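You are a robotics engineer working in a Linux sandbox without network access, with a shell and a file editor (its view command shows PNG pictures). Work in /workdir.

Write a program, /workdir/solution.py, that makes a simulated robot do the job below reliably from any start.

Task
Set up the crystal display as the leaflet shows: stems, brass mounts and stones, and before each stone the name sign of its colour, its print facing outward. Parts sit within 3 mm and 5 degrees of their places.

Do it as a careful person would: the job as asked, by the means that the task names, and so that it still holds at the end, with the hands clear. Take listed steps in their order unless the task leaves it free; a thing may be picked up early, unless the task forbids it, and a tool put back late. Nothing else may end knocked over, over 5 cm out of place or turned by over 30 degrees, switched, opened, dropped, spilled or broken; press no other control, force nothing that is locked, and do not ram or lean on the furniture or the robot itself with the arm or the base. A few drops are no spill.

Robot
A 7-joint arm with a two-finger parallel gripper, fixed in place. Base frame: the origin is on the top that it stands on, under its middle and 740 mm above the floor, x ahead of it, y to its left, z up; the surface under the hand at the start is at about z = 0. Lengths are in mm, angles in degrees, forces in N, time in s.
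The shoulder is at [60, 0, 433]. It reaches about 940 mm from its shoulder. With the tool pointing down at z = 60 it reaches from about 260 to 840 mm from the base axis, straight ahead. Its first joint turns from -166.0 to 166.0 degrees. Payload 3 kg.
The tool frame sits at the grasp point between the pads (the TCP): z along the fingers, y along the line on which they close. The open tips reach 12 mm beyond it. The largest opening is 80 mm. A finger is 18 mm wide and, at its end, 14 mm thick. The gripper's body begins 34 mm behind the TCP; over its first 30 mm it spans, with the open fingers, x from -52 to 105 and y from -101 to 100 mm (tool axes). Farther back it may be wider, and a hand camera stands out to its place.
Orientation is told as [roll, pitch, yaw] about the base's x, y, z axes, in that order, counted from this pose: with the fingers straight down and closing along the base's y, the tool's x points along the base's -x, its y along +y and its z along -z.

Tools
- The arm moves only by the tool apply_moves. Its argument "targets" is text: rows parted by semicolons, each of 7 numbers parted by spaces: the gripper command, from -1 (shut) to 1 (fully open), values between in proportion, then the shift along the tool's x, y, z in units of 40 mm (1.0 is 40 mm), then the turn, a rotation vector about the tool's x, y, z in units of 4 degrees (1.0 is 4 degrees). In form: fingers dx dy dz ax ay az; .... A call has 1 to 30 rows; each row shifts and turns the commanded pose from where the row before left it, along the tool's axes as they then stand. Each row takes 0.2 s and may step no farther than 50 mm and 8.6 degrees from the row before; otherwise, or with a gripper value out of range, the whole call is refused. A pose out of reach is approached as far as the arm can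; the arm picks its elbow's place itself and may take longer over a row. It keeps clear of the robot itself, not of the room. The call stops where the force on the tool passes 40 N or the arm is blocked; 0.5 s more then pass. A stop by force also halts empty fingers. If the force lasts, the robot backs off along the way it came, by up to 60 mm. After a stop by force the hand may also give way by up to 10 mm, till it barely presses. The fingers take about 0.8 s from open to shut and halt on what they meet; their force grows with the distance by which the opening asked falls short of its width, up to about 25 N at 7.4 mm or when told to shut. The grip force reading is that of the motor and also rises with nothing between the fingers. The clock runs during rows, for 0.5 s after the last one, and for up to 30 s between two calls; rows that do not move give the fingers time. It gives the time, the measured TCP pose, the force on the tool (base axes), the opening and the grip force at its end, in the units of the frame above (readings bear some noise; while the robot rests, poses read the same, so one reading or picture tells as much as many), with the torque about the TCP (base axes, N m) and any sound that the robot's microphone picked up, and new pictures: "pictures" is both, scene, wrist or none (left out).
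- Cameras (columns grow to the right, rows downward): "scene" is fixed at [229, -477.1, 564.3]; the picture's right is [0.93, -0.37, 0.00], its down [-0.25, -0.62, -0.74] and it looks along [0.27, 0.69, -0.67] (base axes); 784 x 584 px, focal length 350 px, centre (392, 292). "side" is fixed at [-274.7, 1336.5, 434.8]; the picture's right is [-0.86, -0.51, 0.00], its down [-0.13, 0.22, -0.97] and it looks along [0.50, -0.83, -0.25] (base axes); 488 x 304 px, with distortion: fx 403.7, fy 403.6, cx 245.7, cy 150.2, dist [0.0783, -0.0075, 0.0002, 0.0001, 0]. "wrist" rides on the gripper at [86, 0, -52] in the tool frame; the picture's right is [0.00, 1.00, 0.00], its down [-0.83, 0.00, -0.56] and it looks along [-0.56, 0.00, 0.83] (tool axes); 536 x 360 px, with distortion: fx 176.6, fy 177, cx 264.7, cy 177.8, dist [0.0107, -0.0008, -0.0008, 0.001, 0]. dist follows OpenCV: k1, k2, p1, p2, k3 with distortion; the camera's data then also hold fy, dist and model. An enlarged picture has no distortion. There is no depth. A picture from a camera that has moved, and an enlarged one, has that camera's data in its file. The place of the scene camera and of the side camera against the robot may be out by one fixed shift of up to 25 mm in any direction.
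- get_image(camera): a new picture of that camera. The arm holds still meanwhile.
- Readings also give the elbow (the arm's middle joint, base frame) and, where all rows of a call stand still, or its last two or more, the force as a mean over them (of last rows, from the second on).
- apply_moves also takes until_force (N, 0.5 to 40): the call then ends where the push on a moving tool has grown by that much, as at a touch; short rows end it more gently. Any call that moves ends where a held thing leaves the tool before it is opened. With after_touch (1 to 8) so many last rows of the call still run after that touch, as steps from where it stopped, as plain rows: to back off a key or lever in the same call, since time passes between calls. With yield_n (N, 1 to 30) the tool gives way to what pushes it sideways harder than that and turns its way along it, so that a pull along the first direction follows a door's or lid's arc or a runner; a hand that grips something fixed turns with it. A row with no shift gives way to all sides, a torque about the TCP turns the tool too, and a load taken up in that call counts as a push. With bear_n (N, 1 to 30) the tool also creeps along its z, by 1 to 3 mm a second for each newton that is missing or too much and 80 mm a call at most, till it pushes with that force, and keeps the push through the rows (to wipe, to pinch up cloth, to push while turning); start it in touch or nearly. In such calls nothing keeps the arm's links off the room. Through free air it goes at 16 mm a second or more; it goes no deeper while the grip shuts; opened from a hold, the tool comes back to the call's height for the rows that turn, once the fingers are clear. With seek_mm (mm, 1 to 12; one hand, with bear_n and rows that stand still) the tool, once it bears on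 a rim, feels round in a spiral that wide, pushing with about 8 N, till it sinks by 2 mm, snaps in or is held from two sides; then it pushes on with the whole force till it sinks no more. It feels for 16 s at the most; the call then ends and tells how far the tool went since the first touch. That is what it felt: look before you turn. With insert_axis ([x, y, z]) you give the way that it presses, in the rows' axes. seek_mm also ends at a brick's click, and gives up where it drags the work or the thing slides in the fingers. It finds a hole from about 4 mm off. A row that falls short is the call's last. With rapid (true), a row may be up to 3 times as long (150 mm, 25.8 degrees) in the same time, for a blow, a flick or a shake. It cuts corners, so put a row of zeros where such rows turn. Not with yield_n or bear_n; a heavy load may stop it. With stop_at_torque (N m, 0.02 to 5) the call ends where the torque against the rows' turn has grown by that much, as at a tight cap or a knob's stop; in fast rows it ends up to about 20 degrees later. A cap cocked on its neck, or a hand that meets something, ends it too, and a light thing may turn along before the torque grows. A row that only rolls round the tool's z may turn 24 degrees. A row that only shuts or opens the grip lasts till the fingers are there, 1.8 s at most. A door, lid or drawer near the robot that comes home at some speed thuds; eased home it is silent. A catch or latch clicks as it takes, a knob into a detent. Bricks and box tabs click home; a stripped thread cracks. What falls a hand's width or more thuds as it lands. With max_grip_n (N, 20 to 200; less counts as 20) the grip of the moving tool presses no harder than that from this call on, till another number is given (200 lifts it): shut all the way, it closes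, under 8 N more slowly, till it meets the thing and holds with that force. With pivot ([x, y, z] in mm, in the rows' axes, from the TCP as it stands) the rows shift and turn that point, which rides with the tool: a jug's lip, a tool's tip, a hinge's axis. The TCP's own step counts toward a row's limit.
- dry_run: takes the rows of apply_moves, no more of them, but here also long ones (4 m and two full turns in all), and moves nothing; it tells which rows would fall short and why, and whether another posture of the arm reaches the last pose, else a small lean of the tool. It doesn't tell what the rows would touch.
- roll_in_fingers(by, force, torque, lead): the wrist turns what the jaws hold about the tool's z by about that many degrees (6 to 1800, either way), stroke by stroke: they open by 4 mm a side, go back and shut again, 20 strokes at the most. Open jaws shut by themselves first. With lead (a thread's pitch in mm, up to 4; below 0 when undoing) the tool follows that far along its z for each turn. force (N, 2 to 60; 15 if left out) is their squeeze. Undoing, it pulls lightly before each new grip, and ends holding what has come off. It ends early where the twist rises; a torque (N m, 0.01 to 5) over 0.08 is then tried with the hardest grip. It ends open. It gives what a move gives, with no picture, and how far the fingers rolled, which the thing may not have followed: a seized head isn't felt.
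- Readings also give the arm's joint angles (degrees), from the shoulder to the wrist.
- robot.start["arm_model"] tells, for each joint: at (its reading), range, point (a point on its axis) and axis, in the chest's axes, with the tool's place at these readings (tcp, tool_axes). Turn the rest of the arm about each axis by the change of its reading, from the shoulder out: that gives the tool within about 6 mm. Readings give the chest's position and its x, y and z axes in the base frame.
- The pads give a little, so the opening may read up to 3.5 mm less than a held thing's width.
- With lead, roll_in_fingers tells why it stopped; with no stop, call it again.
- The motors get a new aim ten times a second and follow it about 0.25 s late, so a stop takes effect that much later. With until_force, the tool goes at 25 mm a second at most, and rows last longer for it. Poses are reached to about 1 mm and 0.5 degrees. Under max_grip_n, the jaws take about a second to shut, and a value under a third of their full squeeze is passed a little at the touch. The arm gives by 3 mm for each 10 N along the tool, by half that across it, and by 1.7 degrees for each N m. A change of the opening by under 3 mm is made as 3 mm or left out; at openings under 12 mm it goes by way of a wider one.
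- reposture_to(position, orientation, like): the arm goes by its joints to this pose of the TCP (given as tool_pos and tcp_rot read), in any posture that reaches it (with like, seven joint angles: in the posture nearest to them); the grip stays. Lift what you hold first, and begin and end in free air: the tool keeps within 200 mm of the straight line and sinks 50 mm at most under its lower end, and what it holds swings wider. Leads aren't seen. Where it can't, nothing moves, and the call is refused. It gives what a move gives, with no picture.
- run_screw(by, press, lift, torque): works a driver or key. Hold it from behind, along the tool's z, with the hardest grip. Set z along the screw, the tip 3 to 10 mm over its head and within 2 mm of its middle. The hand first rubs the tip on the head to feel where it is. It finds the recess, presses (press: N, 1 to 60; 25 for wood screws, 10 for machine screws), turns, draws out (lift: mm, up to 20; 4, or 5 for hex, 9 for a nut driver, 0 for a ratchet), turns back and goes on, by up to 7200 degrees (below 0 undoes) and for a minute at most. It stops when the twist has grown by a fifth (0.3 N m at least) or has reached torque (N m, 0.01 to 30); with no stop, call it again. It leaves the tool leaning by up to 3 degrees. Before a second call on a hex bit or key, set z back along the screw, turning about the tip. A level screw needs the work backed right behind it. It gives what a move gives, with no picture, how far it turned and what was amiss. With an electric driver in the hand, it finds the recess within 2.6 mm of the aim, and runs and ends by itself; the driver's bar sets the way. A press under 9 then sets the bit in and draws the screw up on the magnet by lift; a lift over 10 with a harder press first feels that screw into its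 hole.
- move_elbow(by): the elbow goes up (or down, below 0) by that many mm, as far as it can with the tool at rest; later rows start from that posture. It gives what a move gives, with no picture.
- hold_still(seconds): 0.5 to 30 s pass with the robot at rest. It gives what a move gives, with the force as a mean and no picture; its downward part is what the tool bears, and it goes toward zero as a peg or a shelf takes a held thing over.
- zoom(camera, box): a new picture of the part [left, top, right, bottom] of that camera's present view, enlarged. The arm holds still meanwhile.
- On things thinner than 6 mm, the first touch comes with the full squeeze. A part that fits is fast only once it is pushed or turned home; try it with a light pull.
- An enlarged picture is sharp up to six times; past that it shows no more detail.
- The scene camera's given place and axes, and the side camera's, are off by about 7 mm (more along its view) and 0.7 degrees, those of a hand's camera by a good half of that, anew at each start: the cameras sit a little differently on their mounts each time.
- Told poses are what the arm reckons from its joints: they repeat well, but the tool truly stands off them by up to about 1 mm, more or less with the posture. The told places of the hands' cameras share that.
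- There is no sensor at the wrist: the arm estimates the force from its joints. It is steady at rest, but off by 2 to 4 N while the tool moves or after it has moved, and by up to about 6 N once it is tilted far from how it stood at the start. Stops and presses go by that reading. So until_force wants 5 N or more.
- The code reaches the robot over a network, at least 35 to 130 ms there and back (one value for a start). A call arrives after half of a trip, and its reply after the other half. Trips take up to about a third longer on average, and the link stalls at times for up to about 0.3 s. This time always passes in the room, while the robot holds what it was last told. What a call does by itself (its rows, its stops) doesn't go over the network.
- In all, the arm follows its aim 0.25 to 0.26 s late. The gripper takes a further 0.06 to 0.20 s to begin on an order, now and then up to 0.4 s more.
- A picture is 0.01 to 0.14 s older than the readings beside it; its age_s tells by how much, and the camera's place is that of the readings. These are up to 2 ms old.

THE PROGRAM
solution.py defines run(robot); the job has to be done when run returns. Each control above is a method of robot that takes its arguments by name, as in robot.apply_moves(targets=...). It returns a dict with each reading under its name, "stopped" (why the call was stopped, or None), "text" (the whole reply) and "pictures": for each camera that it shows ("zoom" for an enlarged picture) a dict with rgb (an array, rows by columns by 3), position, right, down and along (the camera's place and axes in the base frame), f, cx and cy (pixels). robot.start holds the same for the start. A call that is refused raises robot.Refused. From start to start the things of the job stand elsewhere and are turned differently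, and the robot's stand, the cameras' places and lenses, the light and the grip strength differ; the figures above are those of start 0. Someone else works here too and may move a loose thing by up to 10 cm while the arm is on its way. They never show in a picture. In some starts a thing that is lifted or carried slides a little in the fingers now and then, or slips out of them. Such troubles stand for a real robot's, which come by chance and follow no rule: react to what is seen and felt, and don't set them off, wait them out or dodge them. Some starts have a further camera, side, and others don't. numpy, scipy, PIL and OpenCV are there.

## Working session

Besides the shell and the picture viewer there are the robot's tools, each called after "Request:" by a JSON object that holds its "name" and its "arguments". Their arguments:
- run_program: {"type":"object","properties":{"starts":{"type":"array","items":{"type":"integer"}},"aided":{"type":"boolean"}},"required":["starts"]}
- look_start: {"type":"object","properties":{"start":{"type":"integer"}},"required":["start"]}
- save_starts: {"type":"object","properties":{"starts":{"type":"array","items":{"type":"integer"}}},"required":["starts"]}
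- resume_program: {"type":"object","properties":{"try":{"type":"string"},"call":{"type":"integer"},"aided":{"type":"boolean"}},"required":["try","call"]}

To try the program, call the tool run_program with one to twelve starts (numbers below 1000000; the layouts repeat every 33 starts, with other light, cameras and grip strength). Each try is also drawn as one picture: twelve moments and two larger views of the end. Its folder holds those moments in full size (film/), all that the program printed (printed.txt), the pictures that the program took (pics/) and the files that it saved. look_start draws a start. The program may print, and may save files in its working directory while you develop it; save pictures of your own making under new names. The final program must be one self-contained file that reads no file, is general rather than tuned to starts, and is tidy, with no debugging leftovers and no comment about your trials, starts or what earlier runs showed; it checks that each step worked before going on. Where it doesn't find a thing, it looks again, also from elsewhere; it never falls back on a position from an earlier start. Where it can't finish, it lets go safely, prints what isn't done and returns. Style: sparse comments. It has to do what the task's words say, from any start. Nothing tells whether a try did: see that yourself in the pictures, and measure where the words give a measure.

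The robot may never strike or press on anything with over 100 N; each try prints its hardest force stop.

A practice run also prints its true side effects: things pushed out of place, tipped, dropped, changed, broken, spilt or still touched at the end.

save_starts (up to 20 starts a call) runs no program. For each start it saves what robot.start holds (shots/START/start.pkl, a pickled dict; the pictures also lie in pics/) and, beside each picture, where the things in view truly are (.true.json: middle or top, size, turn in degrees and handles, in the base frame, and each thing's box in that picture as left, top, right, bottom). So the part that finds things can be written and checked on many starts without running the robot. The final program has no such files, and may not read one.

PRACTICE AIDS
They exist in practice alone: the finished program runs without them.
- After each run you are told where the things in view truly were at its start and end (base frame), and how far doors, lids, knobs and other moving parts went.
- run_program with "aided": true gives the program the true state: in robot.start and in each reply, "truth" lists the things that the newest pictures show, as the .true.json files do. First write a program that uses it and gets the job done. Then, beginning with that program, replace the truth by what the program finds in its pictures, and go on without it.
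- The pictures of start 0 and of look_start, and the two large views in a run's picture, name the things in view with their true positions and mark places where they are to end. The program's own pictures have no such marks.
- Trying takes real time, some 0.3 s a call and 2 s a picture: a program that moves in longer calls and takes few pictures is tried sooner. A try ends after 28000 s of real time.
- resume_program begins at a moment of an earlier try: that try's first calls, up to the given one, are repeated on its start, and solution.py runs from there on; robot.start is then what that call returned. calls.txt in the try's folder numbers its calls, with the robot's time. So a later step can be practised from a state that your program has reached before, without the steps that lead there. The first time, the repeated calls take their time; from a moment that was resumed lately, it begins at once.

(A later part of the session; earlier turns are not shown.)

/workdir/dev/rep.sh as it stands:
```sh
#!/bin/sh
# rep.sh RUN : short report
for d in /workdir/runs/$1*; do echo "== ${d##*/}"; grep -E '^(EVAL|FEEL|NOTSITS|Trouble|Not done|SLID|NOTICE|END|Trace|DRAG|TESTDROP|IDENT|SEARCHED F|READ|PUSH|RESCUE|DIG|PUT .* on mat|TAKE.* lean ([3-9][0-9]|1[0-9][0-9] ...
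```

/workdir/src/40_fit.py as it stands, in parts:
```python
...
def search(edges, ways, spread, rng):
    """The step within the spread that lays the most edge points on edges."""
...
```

Request:
{"name": "run_program", "arguments": {"starts": [37,43,42,41,51,48], "aided": true}}

```text
start 37: the program ran to its end; ended at 1006 s after 722 calls; force stops 0; side effects: none; picture: runs/026_start37/film.png
truly, at the start (base frame, mm): short brass stem middle [410.0, 424.0, 42.0], turned -92.0 degrees; brass mount middle [144.0, 402.0, 13.0], turned -124.0 degrees; purple amethyst stone middle [305.0, -210.0, 33.0], turned 103.0 degrees; purple name sign middle [260.0, -53.0, 28.0], turned -93.0 degrees; medium brass stem middle [413.0, 524.0, 57.0], turned -92.0 degrees; brass mount middle [516.0, 401.0, 13.0], turned 77.0 degrees; pink rose quartz stone middle [409.0, 20.0, 22.0], turned 174.0 degrees; pink name sign middle [339.0, -57.0, 28.0], turned -93.0 degrees; long brass stem middle [415.0, 574.0, 72.0], turned -92.0 degrees; brass mount middle [208.0, 557.0, 13.0], turned 10.0 degrees; green malachite stone middle [144.0, -267.0, 29.0], turned -73.0 degrees; green name sign middle [180.0, -49.0, 28.0], turned -93.0 degrees; medium brass stem middle [409.0, 374.0, 57.0], turned -92.0 degrees; brass mount middle [399.0, 239.0, 13.0], turned -30.0 degrees; blue lapis stone middle [320.0, -137.0, 35.0], turned -115.0 degrees; blue name sign middle [299.0, -55.0, 28.0], turned -93.0 degrees
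truly, at the end (base frame, mm): short brass stem middle [298.0, 46.0, 44.0], turned -105.0 degrees; brass mount middle [299.0, 46.0, 75.0], turned 146.0 degrees; purple amethyst stone middle [298.0, 295.0, 114.0], turned -150.0 degrees; purple name sign middle [247.0, 294.0, 40.0], turned -90.0 degrees; medium brass stem middle [298.0, 232.0, 59.0], turned -89.0 degrees; brass mount middle [298.0, 108.0, 105.0], turned -14.0 degrees; pink rose quartz stone middle [297.0, 231.0, 133.0], turned -151.0 degrees; pink name sign middle [246.0, 232.0, 40.0], turned -90.0 degrees; long brass stem middle [298.0, 170.0, 74.0], turned 60.0 degrees; brass mount middle [298.0, 170.0, 134.0], turned 9.0 degrees; green malachite stone middle [298.0, 169.0, 170.0], turned 41.0 degrees; green name sign middle [246.0, 170.0, 40.0], turned -90.0 degrees; medium brass stem middle [298.0, 108.0, 59.0], turned -150.0 degrees; brass mount middle [298.0, 294.0, 74.0], turned -15.0 degrees; blue lapis stone middle [298.0, 108.0, 147.0], turned -90.0 degrees; blue name sign middle [246.0, 108.0, 40.0], turned -90.0 degrees

start 43: the program ran to its end; ended at 1696 s after 1251 calls; force stops 0; side effects: none; picture: runs/026_start43/film.png
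truly, at the start (base frame, mm): short brass stem middle [247.0, 290.0, 42.0], turned -45.0 degrees; brass mount middle [207.0, 196.0, 13.0], turned -42.0 degrees; purple amethyst stone middle [600.0, -265.0, 33.0], turned 176.0 degrees; purple name sign middle [572.0, -129.0, 28.0], turned -41.0 degrees; medium brass stem middle [177.0, 360.0, 57.0], turned -45.0 degrees; brass mount middle [461.0, 110.0, 13.0], turned 27.0 degrees; pink rose quartz stone middle [713.0, -113.0, 22.0], turned 21.0 degrees; pink name sign middle [624.0, -69.0, 28.0], turned -41.0 degrees; long brass stem middle [141.0, 396.0, 72.0], turned -45.0 degrees; brass mount middle [348.0, 475.0, 13.0], turned 87.0 degrees; green malachite stone middle [466.0, -415.0, 29.0], turned 142.0 degrees; green name sign middle [519.0, -190.0, 28.0], turned -41.0 degrees; medium brass stem middle [283.0, 254.0, 57.0], turned -45.0 degrees; brass mount middle [301.0, 400.0, 13.0], turned -92.0 degrees; blue lapis stone middle [516.0, -276.0, 35.0], turned 22.0 degrees; blue name sign middle [598.0, -99.0, 28.0], turned -41.0 degrees
truly, at the end (base frame, mm): short brass stem middle [461.0, -40.0, 44.0], turned 64.0 degrees; brass mount middle [285.0, 136.0, 74.0], turned -40.0 degrees; purple amethyst stone middle [285.0, 136.0, 114.0], turned -165.0 degrees; purple name sign middle [249.0, 99.0, 40.0], turned -45.0 degrees; medium brass stem middle [329.0, 92.0, 59.0], turned -45.0 degrees; brass mount middle [461.0, -39.0, 75.0], turned 11.0 degrees; pink rose quartz stone middle [330.0, 92.0, 133.0], turned 53.0 degrees; pink name sign middle [293.0, 55.0, 40.0], turned -45.0 degrees; long brass stem middle [373.0, 48.0, 74.0], turned -120.0 degrees; brass mount middle [418.0, 4.0, 105.0],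 turned 33.0 degrees; green malachite stone middle [374.0, 48.0, 170.0], turned -171.0 degrees; green name sign middle [337.0, 12.0, 40.0], turned -45.0 degrees; medium brass stem middle [418.0, 4.0, 59.0], turned -105.0 degrees; brass mount middle [329.0, 92.0, 104.0], turned -136.0 degrees; blue lapis stone middle [419.0, 4.0, 147.0], turned 45.0 degrees; blue name sign middle [381.0, -33.0, 40.0], turned -45.0 degrees

start 42: the program ran to its end; ended at 1041 s after 742 calls; force stops 0; side effects: none; picture: runs/026_start42/film.png
truly, at the start (base frame, mm): short brass stem middle [348.0, 81.0, 42.0], turned -85.0 degrees; brass mount middle [206.0, 49.0, 13.0], turned 158.0 degrees; purple amethyst stone middle [129.0, -535.0, 33.0], turned 153.0 degrees; purple name sign middle [264.0, -406.0, 28.0], turned -94.0 degrees; medium brass stem middle [340.0, 180.0, 57.0], turned -85.0 degrees; brass mount middle [373.0, 299.0, 13.0], turned -160.0 degrees; pink rose quartz stone middle [276.0, -597.0, 22.0], turned -168.0 degrees; pink name sign middle [344.0, -411.0, 28.0], turned -94.0 degrees; long brass stem middle [336.0, 230.0, 72.0], turned -85.0 degrees; brass mount middle [177.0, 167.0, 13.0], turned -100.0 degrees; green malachite stone middle [179.0, -622.0, 29.0], turned -141.0 degrees; green name sign middle [184.0, -401.0, 28.0], turned -94.0 degrees; medium brass stem middle [352.0, 31.0, 57.0], turned -85.0 degrees; brass mount middle [556.0, 221.0, 13.0], turned 157.0 degrees; blue lapis stone middle [70.0, -324.0, 35.0], turned 14.0 degrees; blue name sign middle [304.0, -409.0, 28.0], turned -94.0 degrees
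truly, at the end (base frame, mm): short brass stem middle [248.0, -304.0, 44.0], turned -150.0 degrees; brass mount middle [248.0, -56.0, 74.0], turned 127.0 degrees; purple amethyst stone middle [248.0, -55.0, 114.0], turned -30.0 degrees; purple name sign middle [196.0, -56.0, 40.0], turned -90.0 degrees; medium brass stem middle [248.0, -118.0, 59.0], turned -105.0 degrees; brass mount middle [248.0, -118.0, 104.0], turned -176.0 degrees; pink rose quartz stone middle [249.0, -119.0, 133.0], turned -28.0 degrees; pink name sign middle [196.0, -118.0, 40.0], turned -90.0 degrees; long brass stem middle [248.0, -180.0, 74.0], turned -165.0 degrees; brass mount middle [248.0, -304.0, 74.0], turned 155.0 degrees; green malachite stone middle [249.0, -182.0, 170.0], turned -114.0 degrees; green name sign middle [196.0, -180.0, 40.0], turned -90.0 degrees; medium brass stem middle [248.0, -242.0, 59.0], turned -150.0 degrees; brass mount middle [248.0, -242.0, 105.0], turned -85.0 degrees; blue lapis stone middle [249.0, -243.0, 147.0], turned 90.0 degrees; blue name sign middle [196.0, -242.0, 40.0], turned -90.0 degrees

start 41: the program ran to its end; ended at 1084 s after 713 calls; force stops 0; side effects: none; picture: runs/026_start41/film.png
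truly, at the start (base frame, mm): short brass stem middle [430.0, 270.0, 42.0], turned -93.0 degrees; brass mount middle [242.0, 280.0, 13.0], turned -140.0 degrees; purple amethyst stone middle [308.0, -315.0, 33.0], turned 78.0 degrees; purple name sign middle [245.0, -216.0, 28.0], turned -89.0 degrees; medium brass stem middle [436.0, 370.0, 57.0], turned -93.0 degrees; brass mount middle [399.0, 531.0, 13.0], turned -99.0 degrees; pink rose quartz stone middle [135.0, -396.0, 22.0], turned 139.0 degrees; pink name sign middle [325.0, -215.0, 28.0], turned -89.0 degrees; long brass stem middle [439.0, 420.0, 72.0], turned -93.0 degrees; brass mount middle [160.0, 475.0, 13.0], turned -127.0 degrees; green malachite stone middle [441.0, 31.0, 29.0], turned -67.0 degrees; green name sign middle [165.0, -217.0, 28.0], turned -89.0 degrees; medium brass stem middle [427.0, 220.0, 57.0], turned -93.0 degrees; brass mount middle [402.0, 110.0, 13.0], turned -15.0 degrees; blue lapis stone middle [80.0, -292.0, 35.0], turned 160.0 degrees; blue name sign middle [285.0, -216.0, 28.0], turned -89.0 degrees
truly, at the end (base frame, mm): short brass stem middle [298.0, -54.0, 44.0], turned -104.0 degrees; brass mount middle [297.0, 193.0, 74.0], turned -155.0 degrees; purple amethyst stone middle [297.0, 193.0, 114.0], turned -150.0 degrees; purple name sign middle [246.0, 194.0, 40.0], turned -90.0 degrees; medium brass stem middle [298.0, 132.0, 59.0], turned -45.0 degrees; brass mount middle [299.0, 8.0, 105.0], turned -171.0 degrees; pink rose quartz stone middle [300.0, 133.0, 133.0], turned -73.0 degrees; pink name sign middle [246.0, 132.0, 40.0], turned -89.0 degrees; long brass stem middle [298.0, 70.0, 74.0], turned -89.0 degrees; brass mount middle [299.0,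 133.0, 104.0], turned -156.0 degrees; green malachite stone middle [299.0, 70.0, 170.0], turned -34.0 degrees; green name sign middle [246.0, 70.0, 40.0], turned -90.0 degrees; medium brass stem middle [298.0, 8.0, 59.0], turned -165.0 degrees; brass mount middle [298.0, -54.0, 75.0], turned -105.0 degrees; blue lapis stone middle [299.0, 7.0, 147.0], turned -180.0 degrees; blue name sign middle [247.0, 8.0, 40.0], turned -90.0 degrees

start 51: the program ran to its end; ended at 1228 s after 842 calls; force stops 0; side effects: none; picture: runs/026_start51/film.png
truly, at the start (base frame, mm): short brass stem middle [310.0, 35.0, 42.0], turned -90.0 degrees; brass mount middle [24.0, -214.0, 13.0], turned -2.0 degrees; purple amethyst stone middle [241.0, -572.0, 33.0], turned -87.0 degrees; purple name sign middle [207.0, -460.0, 28.0], turned -93.0 degrees; medium brass stem middle [310.0, 135.0, 57.0], turned -90.0 degrees; brass mount middle [323.0, -98.0, 13.0], turned -114.0 degrees; pink rose quartz stone middle [240.0, -758.0, 22.0], turned -26.0 degrees; pink name sign middle [287.0, -465.0, 28.0], turned -93.0 degrees; long brass stem middle [310.0, 185.0, 72.0], turned -90.0 degrees; brass mount middle [235.0, 235.0, 13.0], turned 88.0 degrees; green malachite stone middle [364.0, -582.0, 29.0], turned -170.0 degrees; green name sign middle [127.0, -456.0, 28.0], turned -93.0 degrees; medium brass stem middle [310.0, -15.0, 57.0], turned -90.0 degrees; brass mount middle [411.0, 205.0, 13.0], turned 113.0 degrees; blue lapis stone middle [220.0, -639.0, 35.0], turned -106.0 degrees; blue name sign middle [247.0, -463.0, 28.0], turned -93.0 degrees
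truly, at the end (base frame, mm): short brass stem middle [196.0, -356.0, 44.0], turned -151.0 degrees; brass mount middle [196.0, -356.0, 75.0], turned 56.0 degrees; purple amethyst stone middle [199.0, -107.0, 114.0], turned -91.0 degrees; purple name sign middle [146.0, -107.0, 40.0], turned -91.0 degrees; medium brass stem middle [198.0, -169.0, 59.0], turned -105.0 degrees; brass mount middle [199.0, -108.0, 74.0], turned -99.0 degrees; pink rose quartz stone middle [200.0, -170.0, 133.0], turned 137.0 degrees; pink name sign middle [145.0, -169.0, 40.0], turned -91.0 degrees; long brass stem middle [198.0, -232.0, 74.0], turned -166.0 degrees; brass mount middle [196.0, -293.0, 105.0], turned -62.0 degrees; green malachite stone middle [197.0, -233.0, 170.0], turned -171.0 degrees; green name sign middle [145.0, -231.0, 40.0], turned -91.0 degrees; medium brass stem middle [196.0, -293.0, 59.0], turned -151.0 degrees; brass mount middle [197.0, -232.0, 134.0], turned 21.0 degrees; blue lapis stone middle [195.0, -292.0, 146.0], turned 89.0 degrees; blue name sign middle [144.0, -293.0, 40.0], turned -91.0 degrees

start 48: the program ran to its end; ended at 958 s after 680 calls; force stops 0; side effects: none; picture: runs/026_start48/film.png
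truly, at the start (base frame, mm): short brass stem middle [298.0, 205.0, 42.0], turned -94.0 degrees; brass mount middle [377.0, 149.0, 13.0], turned -170.0 degrees; purple amethyst stone middle [141.0, -247.0, 33.0], turned -15.0 degrees; purple name sign middle [319.0, -406.0, 28.0], turned -81.0 degrees; medium brass stem middle [304.0, 305.0, 57.0], turned -94.0 degrees; brass mount middle [223.0, 104.0, 13.0], turned -7.0 degrees; pink rose quartz stone middle [324.0, -655.0, 22.0], turned -70.0 degrees; pink name sign middle [399.0, -394.0, 28.0], turned -81.0 degrees; long brass stem middle [307.0, 355.0, 72.0], turned -94.0 degrees; brass mount middle [429.0, -127.0, 13.0], turned 110.0 degrees; green malachite stone middle [361.0, -527.0, 29.0], turned -6.0 degrees; green name sign middle [240.0, -418.0, 28.0], turned -81.0 degrees; medium brass stem middle [295.0, 155.0, 57.0], turned -94.0 degrees; brass mount middle [393.0, 83.0, 13.0], turned -146.0 degrees; blue lapis stone middle [507.0, -411.0, 35.0], turned -121.0 degrees; blue name sign middle [359.0, -400.0, 28.0], turned -81.0 degrees
truly, at the end (base frame, mm): short brass stem middle [298.0, -254.0, 44.0], turned 165.0 degrees; brass mount middle [297.0, -192.0, 105.0], turned 130.0 degrees; purple amethyst stone middle [300.0, -7.0, 114.0], turned 89.0 degrees; purple name sign middle [246.0, -6.0, 40.0], turned -90.0 degrees; medium brass stem middle [298.0, -68.0, 59.0], turned -120.0 degrees; brass mount middle [298.0, -68.0, 104.0], turned 9.0 degrees; pink rose quartz stone middle [297.0, -68.0, 133.0], turned 140.0 degrees; pink name sign middle [246.0, -68.0, 40.0], turned -90.0 degrees; long brass stem middle [298.0, -130.0, 74.0], turned -180.0 degrees; brass mount middle [298.0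, -253.0, 75.0], turned 80.0 degrees; green malachite stone middle [298.0, -130.0, 170.0], turned 175.0 degrees; green name sign middle [245.0, -130.0, 40.0], turned -90.0 degrees; medium brass stem middle [298.0, -192.0, 59.0], turned -165.0 degrees; brass mount middle [299.0, -6.0, 74.0], turned -131.0 degrees; blue lapis stone middle [297.0, -192.0, 147.0], turned -90.0 degrees; blue name sign middle [246.0, -192.0, 40.0], turned -91.0 degrees
```

```bash
cd /workdir; dev/rep.sh 026 160 40
```

```text
== 026_start37
NOTICE #15 purple stone [ 307. -208. 0.]
NOTICE #16 yellow stone [ 429. -154. 0.]
NOTICE #17 pink stone [410. 20. 0.]
NOTICE #18 mount [400. 239. 0.]
NOTICE #19 mount [516. 401. 0.]
NOTICE #20 mount [287. 436. 0.]
NOTICE #21 mount [209. 557. 0.]
NOTICE #22 mount [144. 402. 0.]
 REFUSED it found no way there; nothing moved [ 31. 22. -36. 153. -111. -11. -70.] [ 34. 12. -26. 157. -67. 8. -101.] [424. 87. 159.] [ 10. 12. 178.]
 REFUSED it found no way there; nothing moved [ 76. 43. -68. 142. -111. -27. -43.] [ 64. 26. -47. 149. -68. -3. -82.] [455. 147. 144.] [ 8. 19. 175.]
 REFUSED it found no way there; nothing moved [ 81. 46. -64. 138. -101. -22. -39.] [ 67. 28. -44. 147. -61. 0. -80.] [464. 175. 139.] [ 8. 22. 171.]
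6x 4 1 NOTSITS purple sign [ 1.14 -0.05 -0. ] lean 3.6
1 1 1 1 1 1 1 1 1 1 1 1 1 1 IDENT #128 stone yellow score 0.68 ov 0.97 [ 342. -172. 26.] lean 0/?
1 1 1 1 NOTSITS yellow sign [0.18 1.8 0.02] lean 7.3
NOTSITS purple sign [ 0.25 1.35 -0.7 ] lean 5.8
NOTSITS purple sign [-0.55 0.39 3.47] lean 0.9
EVAL 16 worst 1.7 [('purple name sign', [0.8, 0.1, 0.6], 4)]
END real 824 clock 1006
== 026_start41
NOTICE #14 blue stone [ 80. -292. 0.]
NOTICE #15 pink stone [ 135. -395. 0.]
NOTICE #16 purple stone [ 308. -314. 0.]
NOTICE #17 yellow stone [166. -90. 0.]
NOTICE #18 mount [402. 110. 0.]
NOTICE #19 mount [242. 280. 0.]
NOTICE #20 mount [398. 532. 0.]
NOTICE #21 mount [225. 604. 0.]
NOTICE #22 mount [160. 475. 0.]
DIG yellow stone real 84
PUT yellow stone [ -18.4 -413.8 0. ] on mat
SLID #26 yellow stone [-20.4 0.2 27.1] lean 0/?
1 1 1 1 Trouble: the blue sign sits too awkwardly in the fingers
1 1 1 1 1 1 1 1 1 1 1 1 1 1 1 1 1 NOTSITS blue sign [0.16 1.51 0.31] lean 5.6
EVAL 16 worst 2.6 [('pink rose quartz stone', [2.4, 0.7, -0.7], 0)]
END real 852 clock 1084
== 026_start42
NOTICE #14 blue stone [ 69. -325. 0.]
NOTICE #15 purple stone [ 128. -534. 0.]
NOTICE #16 green stone [ 179. -622. 0.]
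NOTICE #18 yellow stone [ 500. -423. 0.]
NOTICE #19 mount [205. 49. 0.]
NOTICE #20 mount [556. 221. 0.]
NOTICE #21 mount [304. 344. 0.]
NOTICE #22 mount [178. 166. 0.]
NOTICE #25 pink stone [ 275. -597. 0.]
1  REFUSED it found no way there; nothing moved [-82. 23. 49. 148. 47. 10. -82.] [-67. 26. 48. 152. 92. -10. -22.] [ 378. -157. 134.] [ 12. 5. -93.]
 REFUSED it found no way there; nothing moved [-65. 24. 46. 153. 87. -9. -17.] [-52. 28. 47. 156. 136. -30. 38.] [227. -53. 152.] [ -2. -18. 180.]
2 Trouble: the pink sign sits too awkwardly in the fingers
SLID #43 pink sign [-19.1 -0.2 36. ] err [ 3.3 -0.7 -4.4] lean 6/0
SLID #44 pink sign [-14.1 0.1 35.6] err [ 0.7 -0.2 -0.7] lean 5/6
1 NOTSITS pink sign [ 4.62 1.37 -0. ] lean 11.5
NOTSITS pink sign [ 3.81 -0.16 0.02] lean 8.7
Trouble: the pink sign sits askew
1 2 NOTSITS yellow sign [-1.75 -1.11 -0. ] lean 5.4
1 1 1 1 2 1 1 1 1 1 1 1 1 1 1 1 EVAL 16 worst 2.6 [('green malachite stone', [1.0, -2.2, -1.1], 0)]
END real 848 clock 1041
== 026_start43
NOTICE #15 green stone [ 464. -414. 0.]
NOTICE #16 yellow stone [ 276. -175. 0.]
NOTICE #17 blue stone [ 515. -275. 0.]
NOTICE #18 purple stone [ 600. -264. 0.]
NOTICE #19 mount [459. 113. 0.]
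NOTICE #20 mount [206. 195. 0.]
NOTICE #21 mount [301. 400. 0.]
NOTICE #22 mount [347. 475. 0.]
NOTICE #23 mount [144. 537. 0.]
NOTICE #24 pink stone [ 712. -113. 0.]
3 6x SLID #37 purple sign [-17.6 -0.9 33. ] err [ 4.9 -7.2 -11.3] lean 2/8
SLID #38 purple sign [-24.5 -1. 33.8] err [ 7.4 -9.2 -14.7] lean 8/6
SLID #40 purple sign [-24.4 -1.2 33.9] err [ 5.4 -7.7 -16.1] lean 0/14
14x Trouble: the purple sign does not go in
SLID #43 purple sign [-29.3 -0.4 47.5] err [ 10.5 -12. -31.1] lean 4/14
6x 14x Trouble: the purple sign does not go in
6x 14x PUT purple sign [ 348.8 -320.9 38.4] on mat
IDENT #54 sign score 0.50 ov 0.91 [ 349. -259. 25.] err [-0.4 1. 0. ] lean 90/90
READ purple sign read lean 90 front [-1. -0. -0.]
TAKE purple sign [ 349. -276. 25.] cost 11.1 tilt 35/55 lean 90
SLID #60 purple sign [-30.7 -1. 26.4] err [-0.1 -2.6 0.8] lean 10/0
Trouble: the purple sign sits too awkwardly in the fingers
1 NOTSITS purple sign [-0.04 0.29 5.11] lean 10.5
NOTSITS purple sign [0.67 0.35 2.61] lean 11.5
Trouble: the purple sign sits askew
1 1 1 1 1 1 1 Trouble: the 60 mm stem stayed behind
IDENT #121 stem score 0.68 ov 0.72 [251. 285. 42.] err [-0.8 -0.6 -0. ] lean 90/90
TAKE 60 mm stem [241. 257. 42.] cost 5.0 tilt 49/40 lean 89
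1 1 1 1 1 1 1 IDENT #171 stone purple score 0.47 ov 0.85 [ 667. -133. 13.] err [-1.8 -0.3 -0.2] lean 91/91
RESCUE purple stone real 1311
PUSH purple stone False [ 667. -133. 13.]
DIG purple stone real 1336
PUT pink stone [ 348.7 -304.4 0. ] on mat
TAKE purple stone [ 650. -161. 13.] cost 10.3 tilt 20/70 lean 90
1 1 1 1 1 EVAL 16 worst 2.8 [('short brass stem', [-0.6, -1.4, -0.0], 180), ('blue lapis stone', [1.2, -2.6, -0.2], 0)]
END real 1513 clock 1696
== 026_start48
NOTICE #14 yellow stone [ 42. -385. 0.]
NOTICE #15 pink stone [ 324. -656. 0.]
NOTICE #16 purple stone [ 141. -246. 0.]
NOTICE #17 green stone [ 361. -528. 0.]
NOTICE #18 blue stone [ 509. -411. 0.]
NOTICE #19 mount [ 429. -126. 0.]
NOTICE #20 mount [394. 83. 0.]
NOTICE #21 mount [521. 211. 0.]
NOTICE #22 mount [223. 104. 0.]
1 1 Trouble: the pink sign sits too awkwardly in the fingers
1 NOTSITS pink sign [ 3.69 0.96 -0. ] lean 9.8
NOTSITS pink sign [ 3.63 0.76 -0. ] lean 9.2
Trouble: the pink sign sits askew
1 1 1 1 2 1 1 1 1 1 1 1 1 1 1 1 1 1 EVAL 16 worst 2.6 [('purple amethyst stone', [1.9, -0.9, -1.5], 0), ('green name sign', [-0.2, -0.3, -0.3], 6)]
END real 784 clock 958
== 026_start51
NOTICE #15 yellow stone [ 33. -499. 0.]
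NOTICE #16 mount [ 23. -214. 0.]
NOTICE #17 pink stone [ 239. -758. 0.]
NOTICE #18 blue stone [ 219. -640. 0.]
NOTICE #19 purple stone [ 239. -573. 0.]
NOTICE #20 mount [323. -98. 0.]
NOTICE #21 mount [408. 102. 0.]
NOTICE #22 mount [411. 205. 0.]
NOTICE #23 mount [236. 236. 0.]
1 DRAG green sign [ 25.27 -16.18 0. ] [ 179.14 -230.13 -0.1 ] -0.03788949601193331
DRAGGED [ 201.48 -239.52 -0.53] 0.6102941359028476
1 1 1 1 DRAG green sign [-23.42 9.2 0. ] [ 202.09 -239.15 -0.83] 0.5722200829522305
DRAGGED [ 181.25 -232.8 -0.12] -0.20400022687884956
DRAG green sign [-2.42 3.06 0. ] [ 181.25 -232.8 -0.12] -0.20400022687884956
DRAGGED [ 179.23 -231.71 -0.34] -0.5944681768060456
DRAG green sign [-0.12 2.08 0. ] [ 179.23 -231.71 -0.34] -0.5944681768060456
DRAGGED [ 178.73 -231.98 -0. ] -0.6184608885087257
1 1 1 1 1 1 1 1 1 1 1 1 1 1 NOTSITS blue stone [-2.18 1.92 -0.38] lean 0.0
NOTSITS blue stone [-1.7 1.59 -0.22] lean 0.0
1 NOTSITS yellow sign [-1.62 -0.01 -0. ] lean 4.5
NOTSITS yellow sign [-2.59 -0.96 -0. ] lean 3.1
NOTSITS yellow sign [-2.42 0.5 -0. ] lean 2.2
Trouble: the yellow sign sits askew
NOTSITS blue sign [-0.21 2.65 -0.61] lean 10.0
NOTSITS blue sign [-2.46 -0.51 -0. ] lean 3.4
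NOTSITS purple sign [0.09 1.26 4.12] lean 4.2
NOTSITS purple sign [-1.21 -0.73 -0. ] lean 3.6
NOTSITS pink sign [ 0.08 -0.35 3.8 ] lean 0.8
1 NOTSITS blue sign [-0.22 1.64 -0.65] lean 6.6
NOTSITS blue sign [-2.45 -0.36 -0. ] lean 3.4
NOTSITS blue sign [-0.75 0.14 -0. ] lean 7.8
Trouble: the blue sign sits askew
NOTSITS blue stone [-1.61 3.38 -0. ] lean 1.1
NOTSITS purple sign [0.09 1.24 4.12] lean 4.7
NOTSITS pink sign [ 0.13 -0.22 3. ] lean 0.8
DIG blue sign real 970
DIG blue sign real 983
DIG blue sign real 997
NOTSITS blue stone [-1.22 2.63 -0. ] lean 1.3
NOTSITS purple sign [0.09 1.17 3.95] lean 4.1
```

```bash
cd /workdir; sed -i 's/|NOTICE|END/|END/' dev/rep.sh; grep -h -E '^TAKE.* sign' runs/026_start{37,41,42,43,48,51}/printed.txt | cut -c1-130; grep -n -A75 'PUT purple sign' runs/026_start43/printed.txt | head -75 | cut -c1-170
```

```text
TAKE green sign [179. -47.  11.] cost 20.6 (180, 28, 50, 6, 0.0, (0, 12), 9, 0.0) tilt 25/24 lean 0 t=82
TAKE purple sign [260. -53.  10.] cost 6.7 (0, 28, 50, 2.5, 0.0, (0, 0), 0.0, 0.0) tilt 15/14 lean 0 t=206
TAKE yellow sign [220. -51.  10.] cost 7.6 (0, 28, 50, 2.5, 0.0, (0, 0), 0.0, 0.0) tilt 35/34 lean 0 t=262
TAKE pink sign [339. -57.  10.] cost 4.2 (90, 28, 4, 0, 0, (0, 0), 0.0, 0.0) tilt 20/19 lean 0 t=302
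TAKE blue sign [300. -55.  10.] cost 10.7 (90, 28, 4, 1.5, 0.0, (0, 12), 6, 0.0) tilt 0/0 lean 0 t=345
TAKE green sign [ 165. -217.   11.] cost 7.4 (0, 28, 50, 2.5, 0.0, (0, 0), 0.0, 0.0) tilt 30/29 lean 0 t=140
TAKE purple sign [ 246. -215.   10.] cost 5.6 (0, 28, 50, 2.5, 0.0, (0, 0), 0.0, 0.0) tilt 20/19 lean 0 t=192
TAKE yellow sign [ 206. -216.   11.] cost 6.6 (0, 28, 50, 2.5, 0.0, (0, 0), 0.0, 0.0) tilt 25/25 lean 0 t=240
TAKE pink sign [ 326. -215.   10.] cost 8.6 (90, 28, 4, 1.5, 0.0, (0, 12), 6, 0.0) tilt 0/0 lean 0 t=288
TAKE blue sign [ 285. -215.   10.] cost 12.1 (0, 28, 50, 6, 0.0, (0, 12), 9, 0.0) tilt 25/25 lean 0 t=328
TAKE blue sign [ 324. -214.   10.] cost 11.6 (0, 28, 50, 6, 0.0, (0, 12), 9, 0.0) tilt 25/25 lean 0 t=380
TAKE green sign [ 183. -401.   11.] cost 2.8 (270, 28, 4, 0, 0, (0, 0), 0.0, 0.0) tilt 29/29 lean 0 t=98
TAKE purple sign [ 263. -406.   10.] cost 11.5 (180, 28, 50, 2.5, 0.0, (0, 0), 0.0, 0.0) tilt 20/20 lean 0 t=146
TAKE pink sign [ 343. -412.   10.] cost 12.5 (0, 28, 50, 6, 0.0, (0, 12), 9, 0.0) tilt 30/30 lean 0 t=213
TAKE pink sign [ 265. -406.   11.] cost 12.7 (0, 28, 50, 6, 0.0, (0, 12), 9, 0.0) tilt 28/20 lean 8 t=272
TAKE yellow sign [ 223. -404.   10.] cost 1.7 (90, 28, 4, 0, 0, (0, 0), 0.0, 0.0) tilt 0/0 lean 0 t=322
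TAKE blue sign [ 303. -408.   10.] cost 2.3 (270, 28, 4, 0, 0, (0, 0), 0.0, 0.0) tilt 10/10 lean 0 t=366
TAKE green sign [ 518. -190.   11.] cost 2.7 (270, 28, 4, 0, 0, (0, 0), 0.0, 0.0) tilt 10/9 lean 0 t=104
TAKE purple sign [ 570. -129.   11.] cost 4.5 (270, 28, 4, 0, 0, (0, 0), 0.0, 0.0) tilt 30/30 lean 0 t=159
TAKE purple sign [ 349. -276.   25.] cost 11.1 (270, 28, 4, 1.5, 0.0, (0, 12), 6, 0.0) tilt 35/55 lean 90 t=726
TAKE purple sign [ 522. -191.   14.] cost 6.9 (90, 28, 4, 2, -17, (0, 0), 0.0, 0.0) tilt 11/0 lean 11 t=800
TAKE yellow sign [ 543. -160.   11.] cost 1.3 (90, 28, 4, 0, 0, (0, 0), 0.0, 0.0) tilt 0/0 lean 0 t=849
TAKE pink sign [622. -68.  11.] cost 3.9 (270, 28, 4, 0, 0, (0, 0), 0.0, 0.0) tilt 10/10 lean 0 t=880
TAKE blue sign [ 596. -100.   11.] cost 1.7 (90, 28, 4, 0, 0, (0, 0), 0.0, 0.0) tilt 10/10 lean 0 t=927
TAKE green sign [ 241. -418.   11.] cost 5.2 (270, 28, 4, 1, 0, (0, 6), 0.0, 0.0) tilt 40/40 lean 0 t=88
TAKE purple sign [ 320. -407.   11.] cost 6.8 (0, 28, 50, 2.5, 0.0, (0, 0), 0.0, 0.0) tilt 30/30 lean 0 t=143
TAKE pink sign [ 398. -394.   11.] cost 11.2 (0, 28, 50, 6, 0.0, (0, 12), 9, 0.0) tilt 30/30 lean 0 t=190
TAKE pink sign [ 241. -417.   11.] cost 11.5 (0, 28, 50, 6, 0.0, (0, 12), 9, 0.0) tilt 39/30 lean 9 t=244
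TAKE yellow sign [ 280. -412.   11.] cost 1.6 (90, 28, 4, 0, 0, (0, 0), 0.0, 0.0) tilt 10/10 lean 0 t=291
TAKE blue sign [ 358. -400.   11.] cost 2.6 (270, 28, 4, 0, 0, (0, 0), 0.0, 0.0) tilt 10/10 lean 0 t=323
TAKE green sign [ 126. -457.   11.] cost 3.0 (270, 28, 4, 0, 0, (0, 0), 0.0, 0.0) tilt 30/29 lean 0 t=88
TAKE green sign [ 147. -230.   23.] cost 2.2 (90, 28, 4, 0, 0, (0, 0), 0.0, 0.0) tilt 20/20 lean 0 t=144
TAKE purple sign [ 206. -461.   10.] cost 12.6 (0, 28, 50, 6, 0.0, (0, 12), 9, 0.0) tilt 30/30 lean 0 t=169
TAKE yellow sign [ 167. -459.   10.] cost 1.4 (90, 28, 4, 0, 0, (0, 0), 0.0, 0.0) tilt 0/0 lean 0 t=225
TAKE pink sign [ 286. -466.   10.] cost 4.5 (270, 28, 4, 0, 0, (0, 0), 0.0, 0.0) tilt 30/30 lean 0 t=260
TAKE blue sign [ 246. -463.   10.] cost 1.7 (270, 28, 4, 0, 0, (0, 0), 0.0, 0.0) tilt 10/9 lean 0 t=303
TAKE green sign [ 168. -240.   23.] cost 3.7 (270, 28, 4, 0, 0, (0, 0), 0.0, 0.0) tilt 20/20 lean 3 t=342
TAKE green sign [ 149. -233.   23.] cost 3.2 (270, 28, 4, 0, 0, (0, 0), 0.0, 0.0) tilt 20/20 lean 0 t=370
TAKE green sign [ 143. -231.   23.] cost 3.3 (270, 28, 4, 0, 0, (0, 0), 0.0, 0.0) tilt 20/20 lean 0 t=398
TAKE yellow sign [ 142. -355.   23.] cost 6.6 (270, 28, 4, 2, 17, (0, 0), 0.0, 0.0) tilt 41/40 lean 2 t=1110
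110:PUT purple sign [246.9  99.1  23.2] on block t=180
111-      truth purple name sign [453.  49. 116.] yaw -41.0 tilt 7
112-      truth purple name sign [265.  82. 114.] yaw -44.0 tilt 0
113-   fit#35 check_hold SIGN.shape score 0.81 seen 0.89 d [ 0.12 -0.84  0.24] [ 0.    0.39 -0.93]
114-   fit#35 check_hold SIGN.shape score 0.72 seen 0.89 d [ 2.19 -0.79 -3.25] [-0.    0.65  0.  ]
115-   fit#35 check_hold SIGN.shape score 0.82 seen 0.89 d [ 0.05 -0.11 -0.03] [ 0.06  0.02 -0.9 ]
116-HOLD #35 purple sign [-13.6  -0.7  25.2] err [-1.2 -1.3 -0.2] lean 0/0
117-   fit#35 check_seat BASE score 0.97 seen 0.36 d [ 0.29 -1.27  0.44] [ 0.    0.   -0.23]
118-      truth purple name sign [248. 100.  72.] yaw -45.0 tilt 0
119-   slide [-16.27  17.6  -42.13] {'until_force': 8} miss [-0.03  0.3   0.83] F [ 1.  -0.4  0.8] w 4.1  
120-   fit#36 check_hold SIGN.shape score 0.85 seen 0.88 d [ 0.31 -1.31  0.83] [-0.11  0.02 -0.45]
121-   fit#36 check_hold SIGN.shape score 0.76 seen 0.88 d [ 2.12 -1.11 -2.65] [-0.    0.83  0.  ]
122-   fit#36 check_hold SIGN.shape score 0.85 seen 0.88 d [-0.09 -0.26  0.03] [-0.03  0.04 -0.35]
123-HOLD #36 purple sign [-13.5  -1.2  25.7] err [-1.2 -1.4  0.1] lean 0/0
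124-   fit#36 check_seat BASE score 0.95 seen 0.29 d [ 0.11 -0.21 -0.12] [ 0.  0. -0.]
125-      truth purple name sign [249. 100.  52.] yaw -45.0 tilt 0
126-   slide [  0.83  -0.56 -20.55] {'until_force': 8} miss [ 0.27  0.36 -0.35] F [ 0.4  0.7 -0.2] w 4.1  
127-   slide [-0.19 -0.25  0.17]  miss [-0.01 -0.85 -0.27] F [-0.7  1.4 -0.4] w 4.1  
128-   slide [-0.05  0.52  0.22]  miss [0.25 0.38 0.68] F [ 0.6 -1.6 -1. ] w 4.1  
129-      truth purple name sign [249. 101.  48.] yaw -45.0 tilt 1
130-   slide [ 0.    0.   -5.95] {'until_force': 6} miss [-0.1   0.2   1.75] F [ 0.2  0.5 -0.2] w 4.1 stopped in row 8: the force on the tool changed by as much as was as
131-   slide [  0.     0.   -13.25] {'until_force': 7} miss [ 0.1  -0.2  13.15] F [ 2.1 -4.6 16.9] w 4.1 stopped in row 3: the force on the tool changed by as much as was
132-   slide [  0.     0.   -13.15] {'until_force': 15} miss [-0.2  -0.1  12.75] F [ 0.7 -0.1 -0.9] w 4.1 stopped in row 4: the force on the tool changed by as much as wa
133-   slide [0.  0.  3.5]  miss [ 0.  -0.1  0.3] F [ 1.  -0.8 -1.6] w 4.1  
134-   slide [-0.78  0.39 -0.3 ] {'until_force': 8} miss [-0.52  0.11 -0.2 ] F [ 1.7 -0.8 -1.1] w 4.1  
135-   slide [ 0.36 -0.07  0.1 ]  miss [-0.36  0.17 -0.3 ] F [ 1.8  0.1 -3. ] w 4.1  
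136-   slide [ 0.36 -0.14  0.2 ]  miss [ 0.84 -0.16 -0.3 ] F [ 1.2  0.8 -1.4] w 4.1  
137-      truth purple name sign [246. 101.  52.] yaw -45.0 tilt 2
138-   slide [-0.48  0.07  0.25]  miss [-0.42  0.23  0.65] F [ 1.5  0.2 -1.7] w 4.1  
139-   slide [ 0.   0.  -5.9] {'until_force': 6} miss [ 0.5 -0.2  1.8] F [ 1.3  0.2 -0.3] w 4.1 stopped in row 8: the force on the tool changed by as much as was asked; t
140-   slide [  0.     0.   -12.55] {'until_force': 7} miss [ 0.1  -0.1  12.35] F [-0.1  1.6 -3.2] w 4.1 stopped in row 3: the force on the tool changed by as much as was
141-      truth purple name sign [246. 102.  47.] yaw -45.0 tilt 4
142-   slide [  0.     0.   -12.35] {'until_force': 15} miss [ 0.1   0.3  11.55] F [ 0.9  1.  -0.2] w 4.1 stopped in row 4: the force on the tool changed by as much as wa
143-   slide [0. 0. 4.]  miss [-0.5  0.2  0.7] F [ 1.3  0.6 -1.8] w 4.1  
144-   slide [ 1.43 -1.47 -0.7 ] {'until_force': 8} miss [ 0.37 -0.33 -0.6 ] F [ 0.1  0.5 -1.1] w 4.1  
145-   slide [-0.26  0.23  0.3 ]  miss [ 0.26 -0.03  0.5 ] F [-0.6  0.6 -0.2] w 4.1  
146-   slide [-0.26  0.09 -0.1 ]  miss [ 0.26  0.01 -0.1 ] F [-0.7 -0.7 -0.6] w 4.1  
147-   slide [-0.26  0.02  0.  ]  miss [-0.34  0.28 -0.1 ] F [-1.  -0.2 -0.1] w 4.1  
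148-   slide [ 0.16 -0.19  0.05]  miss [-0.16  0.19 -0.05] F [-0.8 -0.4  0. ] w 4.1  
149-   slide [ 0.16 -0.19  0.05]  miss [-0.06 -0.61  0.55] F [-1.8  0.9 -0.3] w 4.1  
150-   slide [ 0.  0. -6.] {'until_force': 6} miss [0.6 0.2 1.3] F [ 0.8  0.8 -1. ] w 4.1 stopped in row 8: the force on the tool changed by as much as was asked; the com
151-   slide [  0.     0.   -11.35] {'until_force': 7} miss [ 0.1  -0.2  11.15] F [0.2 0.6 2.5] w 4.1 stopped in row 3: the force on the tool changed by as much as was as
152-   slide [-0.7   0.68  0.5 ]  miss [-0.6   0.02  0.2 ] F [ 0.2  0.8 -0.8] w 4.1  
153-   slide [  0.     0.   -11.85] {'until_force': 15} miss [ 0.2  -0.1  11.25] F [0.9 0.5 0.1] w 4.1 stopped in row 2: the force on the tool changed by as much as was a
154-   slide [0.  0.  3.1]  miss [-0.3 -0.2 -0.2] F [1.1 0.5 0. ] w 4.1  
155-   slide [-0.4   0.31  0.2 ] {'until_force': 8} miss [ 0.4  -0.21 -0.4 ] F [ 1.8  0.4 -1.5] w 4.1  
156-   slide [-0.28  0.15  0.2 ]  miss [-0.72  0.05  0.8 ] F [ 0.4 -0.1 -2.5] w 4.1  
157-      truth purple name sign [245. 104.  50.] yaw -45.0 tilt 4
158-   slide [ 0.42  0.01 -0.3 ]  miss [ 0.38  0.59 -0.7 ] F [ 0.7 -1.7 -0.4] w 4.1  
159-   slide [-0.14 -0.41  0.2 ]  miss [ 0.04 -0.39  0.3 ] F [ 1.2 -1.  -2.3] w 4.1  
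160-   slide [ 0.   0.  -5.6] {'until_force': 6} miss [0.3 0.6 1.9] F [0.8 0.1 0.6] w 4.1 stopped in row 8: the force on the tool changed by as much as was asked; the com
161-   slide [  0.     0.   -10.75] {'until_force': 7} miss [ 0.1  -0.5  10.55] F [ 1.8 -1.5 12.4] w 4.1 stopped in row 3: the force on the tool changed by as much as was
162-   slide [  0.     0.   -10.55] {'until_force': 15} miss [ 0.4  -0.6   9.85] F [ 0.5 -0.7 -1.5] w 4.1 stopped in row 5: the force on the tool changed by as much as wa
163-   slide [0.  0.  3.9]  miss [-0.9  0.5  0.2] F [ 1.5 -0.3 -2.9] w 4.1  
164-   slide [ 1.59  0.38 -0.2 ] {'until_force': 8} miss [ 0.11 -0.18 -0.1 ] F [-1.   1.3 -0.5] w 4.1  
165-   slide [ 0.   0.  -5.4] {'until_force': 6} miss [-0.2 -0.3  1.6] F [ 0.3  0.3 -0.6] w 4.1 stopped in row 7: the force on the tool changed by as much as was asked; t
166-   slide [ 0.    0.   -9.85] {'until_force': 7} miss [-0.1   0.1   9.75] F [-0.1  0.2  1.2] w 4.1 stopped in row 2: the force on the tool changed by as much as was as
167-   slide [ 0.    0.   -9.75] {'until_force': 15} miss [ 0.3  -0.4   9.35] F [-0.2 -1.3 -0.6] w 4.1 stopped in row 5: the force on the tool changed by as much as was a
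168-      truth purple name sign [243. 105.  47.] yaw -45.0 tilt 8
169-   slide [-0.6   0.58  0.5 ]  miss [-0.5   1.02  0.  ] F [ 0.1 -3.3 -0.7] w 4.1  
170-   slide [0. 0. 3.]  miss [ 0.2 -0.3  0. ] F [ 0.9  0.7 -2.3] w 4.1  
171-   slide [-0.27  0.9   0.  ] {'until_force': 8} miss [ 0.07 -0.7  -0.1 ] F [-0.8 -1.8 -1.8] w 4.1  
172-   slide [-0.05  0.49  0.05]  miss [-0.25 -0.49 -0.15] F [-1.2 -2.3 -1.7] w 4.1  
173-      truth purple name sign [242. 106.  50.] yaw -45.0 tilt 8
174-   slide [0.16 0.49 0.1 ]  miss [-1.06  0.71  0.5 ] F [-1.4 -4.1  0.8] w 4.1  
175-   slide [ 0.79 -0.35 -0.2 ]  miss [-0.49  0.05 -0.3 ] F [-4.7 -1.7  1.1] w 4.1  
176-   slide [ 0.58 -0.14  0.05]  miss [ 0.12 -0.16 -0.45] F [-3.9 -2.5 -0.9] w 4.1  
177-   slide [ 0.  0. -5.] {'until_force': 6} miss [ 0.1 -0.6  3. ] F [-3.4 -1.5  1.1] w 4.1 stopped in row 6: the force on the tool changed by as much as was asked; the 
178-   slide [0.  0.  2.5]  miss [ 0.5  0.  -0.3] F [-2.8 -3.1 -3.1] w 4.1  
179-FEEL purple sign False [ 0.47  0.36 -2.45] toolx [-0.6  0.6] pecks 6
180-      truth purple name sign [244. 106.  74.] yaw -45.0 tilt 7
181-   slide [-0.47 -0.36 24.45]  miss [0.77 1.16 0.15] F [-0.1  0.1 -1.9] w 4.1  
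182-      truth purple name sign [261.  88. 118.] yaw -45.0 tilt 8
183-   fit#37 check_hold SIGN.shape score 0.56 seen 0.91 d [-0.65 -0.66 -1.1 ] [-0.08 -0.65 -0.92]
184-   fit#37 check_hold SIGN.shape score 0.69 seen 0.76 d [-2.11 -0.47  4.39] [-0.    1.58  0.  ]
```

```bash
cd /workdir; cat > dev/pecks.py <<'E'
import re,glob,sys,numpy as np,collections
def vec(s): return np.array([float(x) for x in s.split()])
rows=collections.defaultdict(list)
for run in sys.argv[1:]:
  for f in sorted(glob.glob('/workdir/runs/%s_*/printed.txt'%run)):
    cur=None;seq=[]
    for l in open(f):
        if l.startswith('TAKE'): grip=re.search(r'\((.*)\) tilt (\S+)',l)
        if l.startswith('PUT'): cur=l.split('[')[0][4:].strip();seq=[]
        m=re.match(r'\s+slide \[(.*?)\] \{.until_force.: (\d+)\} miss \[(.*?)\] F \[(.*?)\] w \S+ (\S*)',l)
        if m and cur:
            d=vec(m[1]);fo=int(m[2]);ms=vec(m[3])
            if fo in(6,7,15) and abs(d[:2]).max()<0.01:
                seq.append('%s%.1f%s'%({6:'d',7:'p',15:'P'}[fo],(3.5-ms[2]) if fo==6 else -d[2]-ms[2],'!' if m[5] else ''))
        if l.startswith('FEEL'):
            k=cur.split()[-1];rows[k].append((f.split('/')[3][4:],grip[1].split(',')[2],grip[2],' '.join(seq)));seq=[]
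for k,v in rows.items():
    print('==',k,len(v),'plain',sum(1 for r in v if '!' not in r[3].split(' ')[0]))
    for r in v:
        if '!' in r[3].split(' ')[0] or len(r[3].split())>2: print(*r[:3],r[3][:150])
E
python dev/pecks.py 023 026
```

```text
== sign 144 plain 113
start36  4 30/30 d1.9!
start37  50 20/20 d2.0!
start39  4 10/9 d0.9! d0.8! d3.9
start39  4 0/0 d1.0! d3.5
start39  4 20/19 d2.4!
start39  4 10/9 d-0.3! d3.2
start41  50 41/35 d0.1! d0.1! d0.5! d0.5! d0.5! d0.6!
start41  50 41/35 d0.5! d0.5! d0.5! d0.6! d0.5! d1.1! d0.8! d1.0! d1.0! d0.5! d1.0! d1.0! d1.2! d1.0!
start42  50 30/29 d-33.5 d-34.5 d-34.8 d-35.5 d-36.7 d-37.4
start42  50 30/29 d-33.3 d-34.1 d-34.6 d-35.9 d-36.6 d-37.6 d-38.5 d-39.1 d-40.5 d-41.3 d-42.2 d-42.8 d-43.9 d-44.6
start42  50 30/29 d-34.2 d-34.6 d-36.1 d-36.7 d-37.9 d-39.3
start42  50 30/29 d-32.8 d-34.1 d-34.1 d-35.4 d-36.4 d-37.5 d-38.4 d-39.8 d-40.5 d-41.7 d-42.6 d-43.1 d-44.0 d-44.7
start42  50 30/30 d-34.3 d-35.3 d-36.2 d-37.2 d-38.5 d-39.6
start42  50 30/30 d-34.2 d-35.6 d-36.0 d-37.2 d-38.4 d-39.3 d-40.6 d-41.3 d-42.0 d-42.3 d-43.5 d-44.1 d-44.8 d-45.6
start42  50 30/30 d-34.6 d-34.8 d-36.3 d-37.5 d-38.7 d-39.4
start42  50 30/30 d-34.9 d-36.1 d-36.7 d-37.6 d-39.0 d-40.1 d-41.3 d-41.8 d-43.1 d-44.2 d-44.9 d-44.9 d-46.0 d-46.5
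start42  50 30/30 d-37.2 d-37.9 d-39.0 d-39.2 d-39.9 d-40.7
start42  50 30/30 d-34.7 d-36.1 d-37.3 d-37.7 d-39.0 d-40.3 d-40.8 d-41.5 d-42.2 d-41.7 d-41.8 d-42.2 d-43.4 d-43.5
start42  50 30/30 d-36.1 d-36.9 d-38.1 d-39.3 d-40.3 d-41.3
start42  50 30/30 d-36.0 d-36.8 d-37.5 d-38.5 d-39.2 d-39.9 d-41.1 d-42.4 d-43.4 d-43.9 d-44.8 d-45.5 d-46.1 d-46.9
start42  4 10/10 d1.8!
start42  50 30/30 d-26.4 d-26.5 d-26.8 d-27.5 d-28.6 d-28.2
start42  50 30/30 d-25.6 d-26.6 d-26.9 d-27.4 d-26.9 d-28.1 d-28.1 d-29.0 d-29.6 d-29.2 d-30.4 d-31.0 d-31.5 d-32.0
start42  50 30/30 d-24.6 d-24.6 d-24.8 d-24.8 d-25.2 d-25.2
start42  50 30/30 d-23.2 d-22.6 d-23.1 d-23.1 d-23.6 d-24.4 d-24.6 d-23.9 d-25.2 d-25.2 d-25.4 d-25.6 d-26.2 d-26.1
start42  50 30/30 d-29.3 d-29.2 d-29.2 d-29.2 d-29.0 d-29.3
start42  50 30/30 d-28.4 d-29.5 d-30.1 d-30.0 d-30.5 d-31.2 d-31.4 d-32.2 d-32.6 d-33.0 d-33.5 d-33.5 d-34.0 d-34.0
start42  50 30/30 d-27.4 d-27.5 d-27.8 d-28.1 d-28.0 d-28.5
start42  50 30/30 d-27.1 d-26.9 d-27.5 d-28.0 d-28.5 d-28.3 d-28.8 d-29.3 d-29.4 d-30.4 d-30.1 d-30.7 d-31.4 d-31.0
start42  50 30/30 d-25.8 d-26.0 d-26.0 d-25.7 d-26.5 d-26.0
start42  50 30/30 d-24.8 d-24.5 d-24.7 d-24.6 d-24.4 d-25.1 d-24.9 d-25.4 d-25.3 d-25.8 d-25.8 d-25.5 d-26.0 d-25.9
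start42  50 30/30 d-23.1 d-23.8 d-23.5 d-23.8 d-24.1 d-24.9
start42  50 30/30 d-26.0 d-26.0 d-26.6 d-25.9 d-25.9 d-26.1 d-26.6 d-27.7 d-27.7 d-28.4 d-28.0 d-28.5 d-28.0 d-28.4
start42  50 30/30 d-23.4 d-24.2 d-24.0 d-24.5 d-24.6 d-25.9
start42  50 30/30 d-24.4 d-23.1 d-23.5 d-23.7 d-23.6 d-23.6 d-24.2 d-24.5 d-24.8 d-25.2 d-26.0 d-25.7 d-26.4 d-26.9
start42  50 30/30 d-22.7 d-22.3 d-22.5 d-21.9 d-22.1 d-22.3
start42  50 30/30 d-21.5 d-21.7 d-22.0 d-5.9 d-8.3 d-3.7 d-5.1 d0.8 d1.6! d1.8!
start43  4 10/9 d1.8!
start43  4 30/30 d1.3! d2.0!
start43  4 0/0 d1.9!
start43  4 10/9 d0.6! d0.8! d0.2! d0.3! d0.6! d0.4!
start43  4 10/9 d1.5! d1.6! d1.6! d2.3
start37  50 25/24 d-0.1! d0.3! d1.2! d0.2! d0.4! d0.7! d0.6!
start37  50 25/24 d0.1! d0.5! d1.2 d0.4! d2.1 p5.2
start37  4 20/19 d2.2! p7.9!
start41  50 25/25 d-0.2! d3.6 p3.4
start41  50 25/25 d-1.0! d2.4 p0.8!
start42  50 20/20 d1.0! d1.7! p8.3!
start42  50 30/30 d-0.0! d5.2 p1.0
start42  50 28/20 d-0.1! d2.4 p-0.1!
start42  4 0/0 d1.3! d3.8! p5.5!
start43  4 10/9 d1.3! d1.2! d2.3! p7.2!
start43  4 30/30 d1.8! p0.1! P0.4! d1.7! p0.2! P0.8! d2.2! p0.2! P0.6! d1.6! p0.2! P0.7! d1.9! p0.1! P0.4! d0.5!
start43  4 30/30 d3.0 p13.0 d3.5 p10.7 d3.7 p8.9 d4.2 p6.5 d3.9 p6.6 d3.7 p4.9 d4.3 p3.4 d3.2 p3.7 d3.5 p2.0 d3.8 p0.0 d2.0 p1.7 d1.3! d1.1! d3.1 p-1.2
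start43  4 30/30 d2.4 p13.0 d2.7 p11.7 d2.9 p10.4 d3.2 p8.6 d4.4 p5.6 d3.6 p5.0
start43  4 30/30 d2.9 p11.7 d3.7 p10.0 d3.6 p9.3 d3.7 p8.0 d4.1 p5.3 d3.6 p5.7 d3.7 p4.3 d3.2 p3.4 d3.3 p2.7 d2.7 p2.3 d4.2 p-1.5 d3.9 p-2.6 d3.7 p-3.0 d4.0 p-4.0
start43  4 30/30 d2.9 p11.7 d3.9 p9.6 d2.6 p10.3 d3.6 p7.4 d2.3 p8.5 d3.9 p4.9
start43  4 30/30 d3.8 p10.3 d3.8 p10.0 d3.9 p8.5 d3.6 p7.7 d3.3 p7.7 d3.8 p5.3 d2.9 p5.5 d4.2 p1.5 d4.1 p1.0 d4.0 p-0.3 d3.8 p-0.8 d3.5 p-1.6 d3.6 p-3.4 d3.8 p-4.8
start43  4 35/55 d3.7 p1.0! P0.1
start43  4 0/0 d1.9! p7.8!
start43  4 10/10 d2.1! p7.9!
start48  50 30/30 d-0.7! d3.0 p4.9
start48  50 39/30 d-1.0! d3.1 p0.9!
start51  50 30/30 d1.0! d3.8 p2.0
start51  4 30/30 d2.2! p7.6!
== stem 90 plain 85
start36  10 0/0 d1.5! d3.8
start38  10 30/30 d1.7!
start41  10 20/20 d1.6!
start42  10 20/20 d0.8! d3.1 p15.1!
start48  10 20/20 d0.6! d3.1 p14.8!
== mount 91 plain 90
start34  39 29/30 d-0.2! d-0.4! d-0.2! d-0.1! d-0.1! d-0.1!
== stone 90 plain 89
start51  40 19/20 d1.7! p4.5!
```

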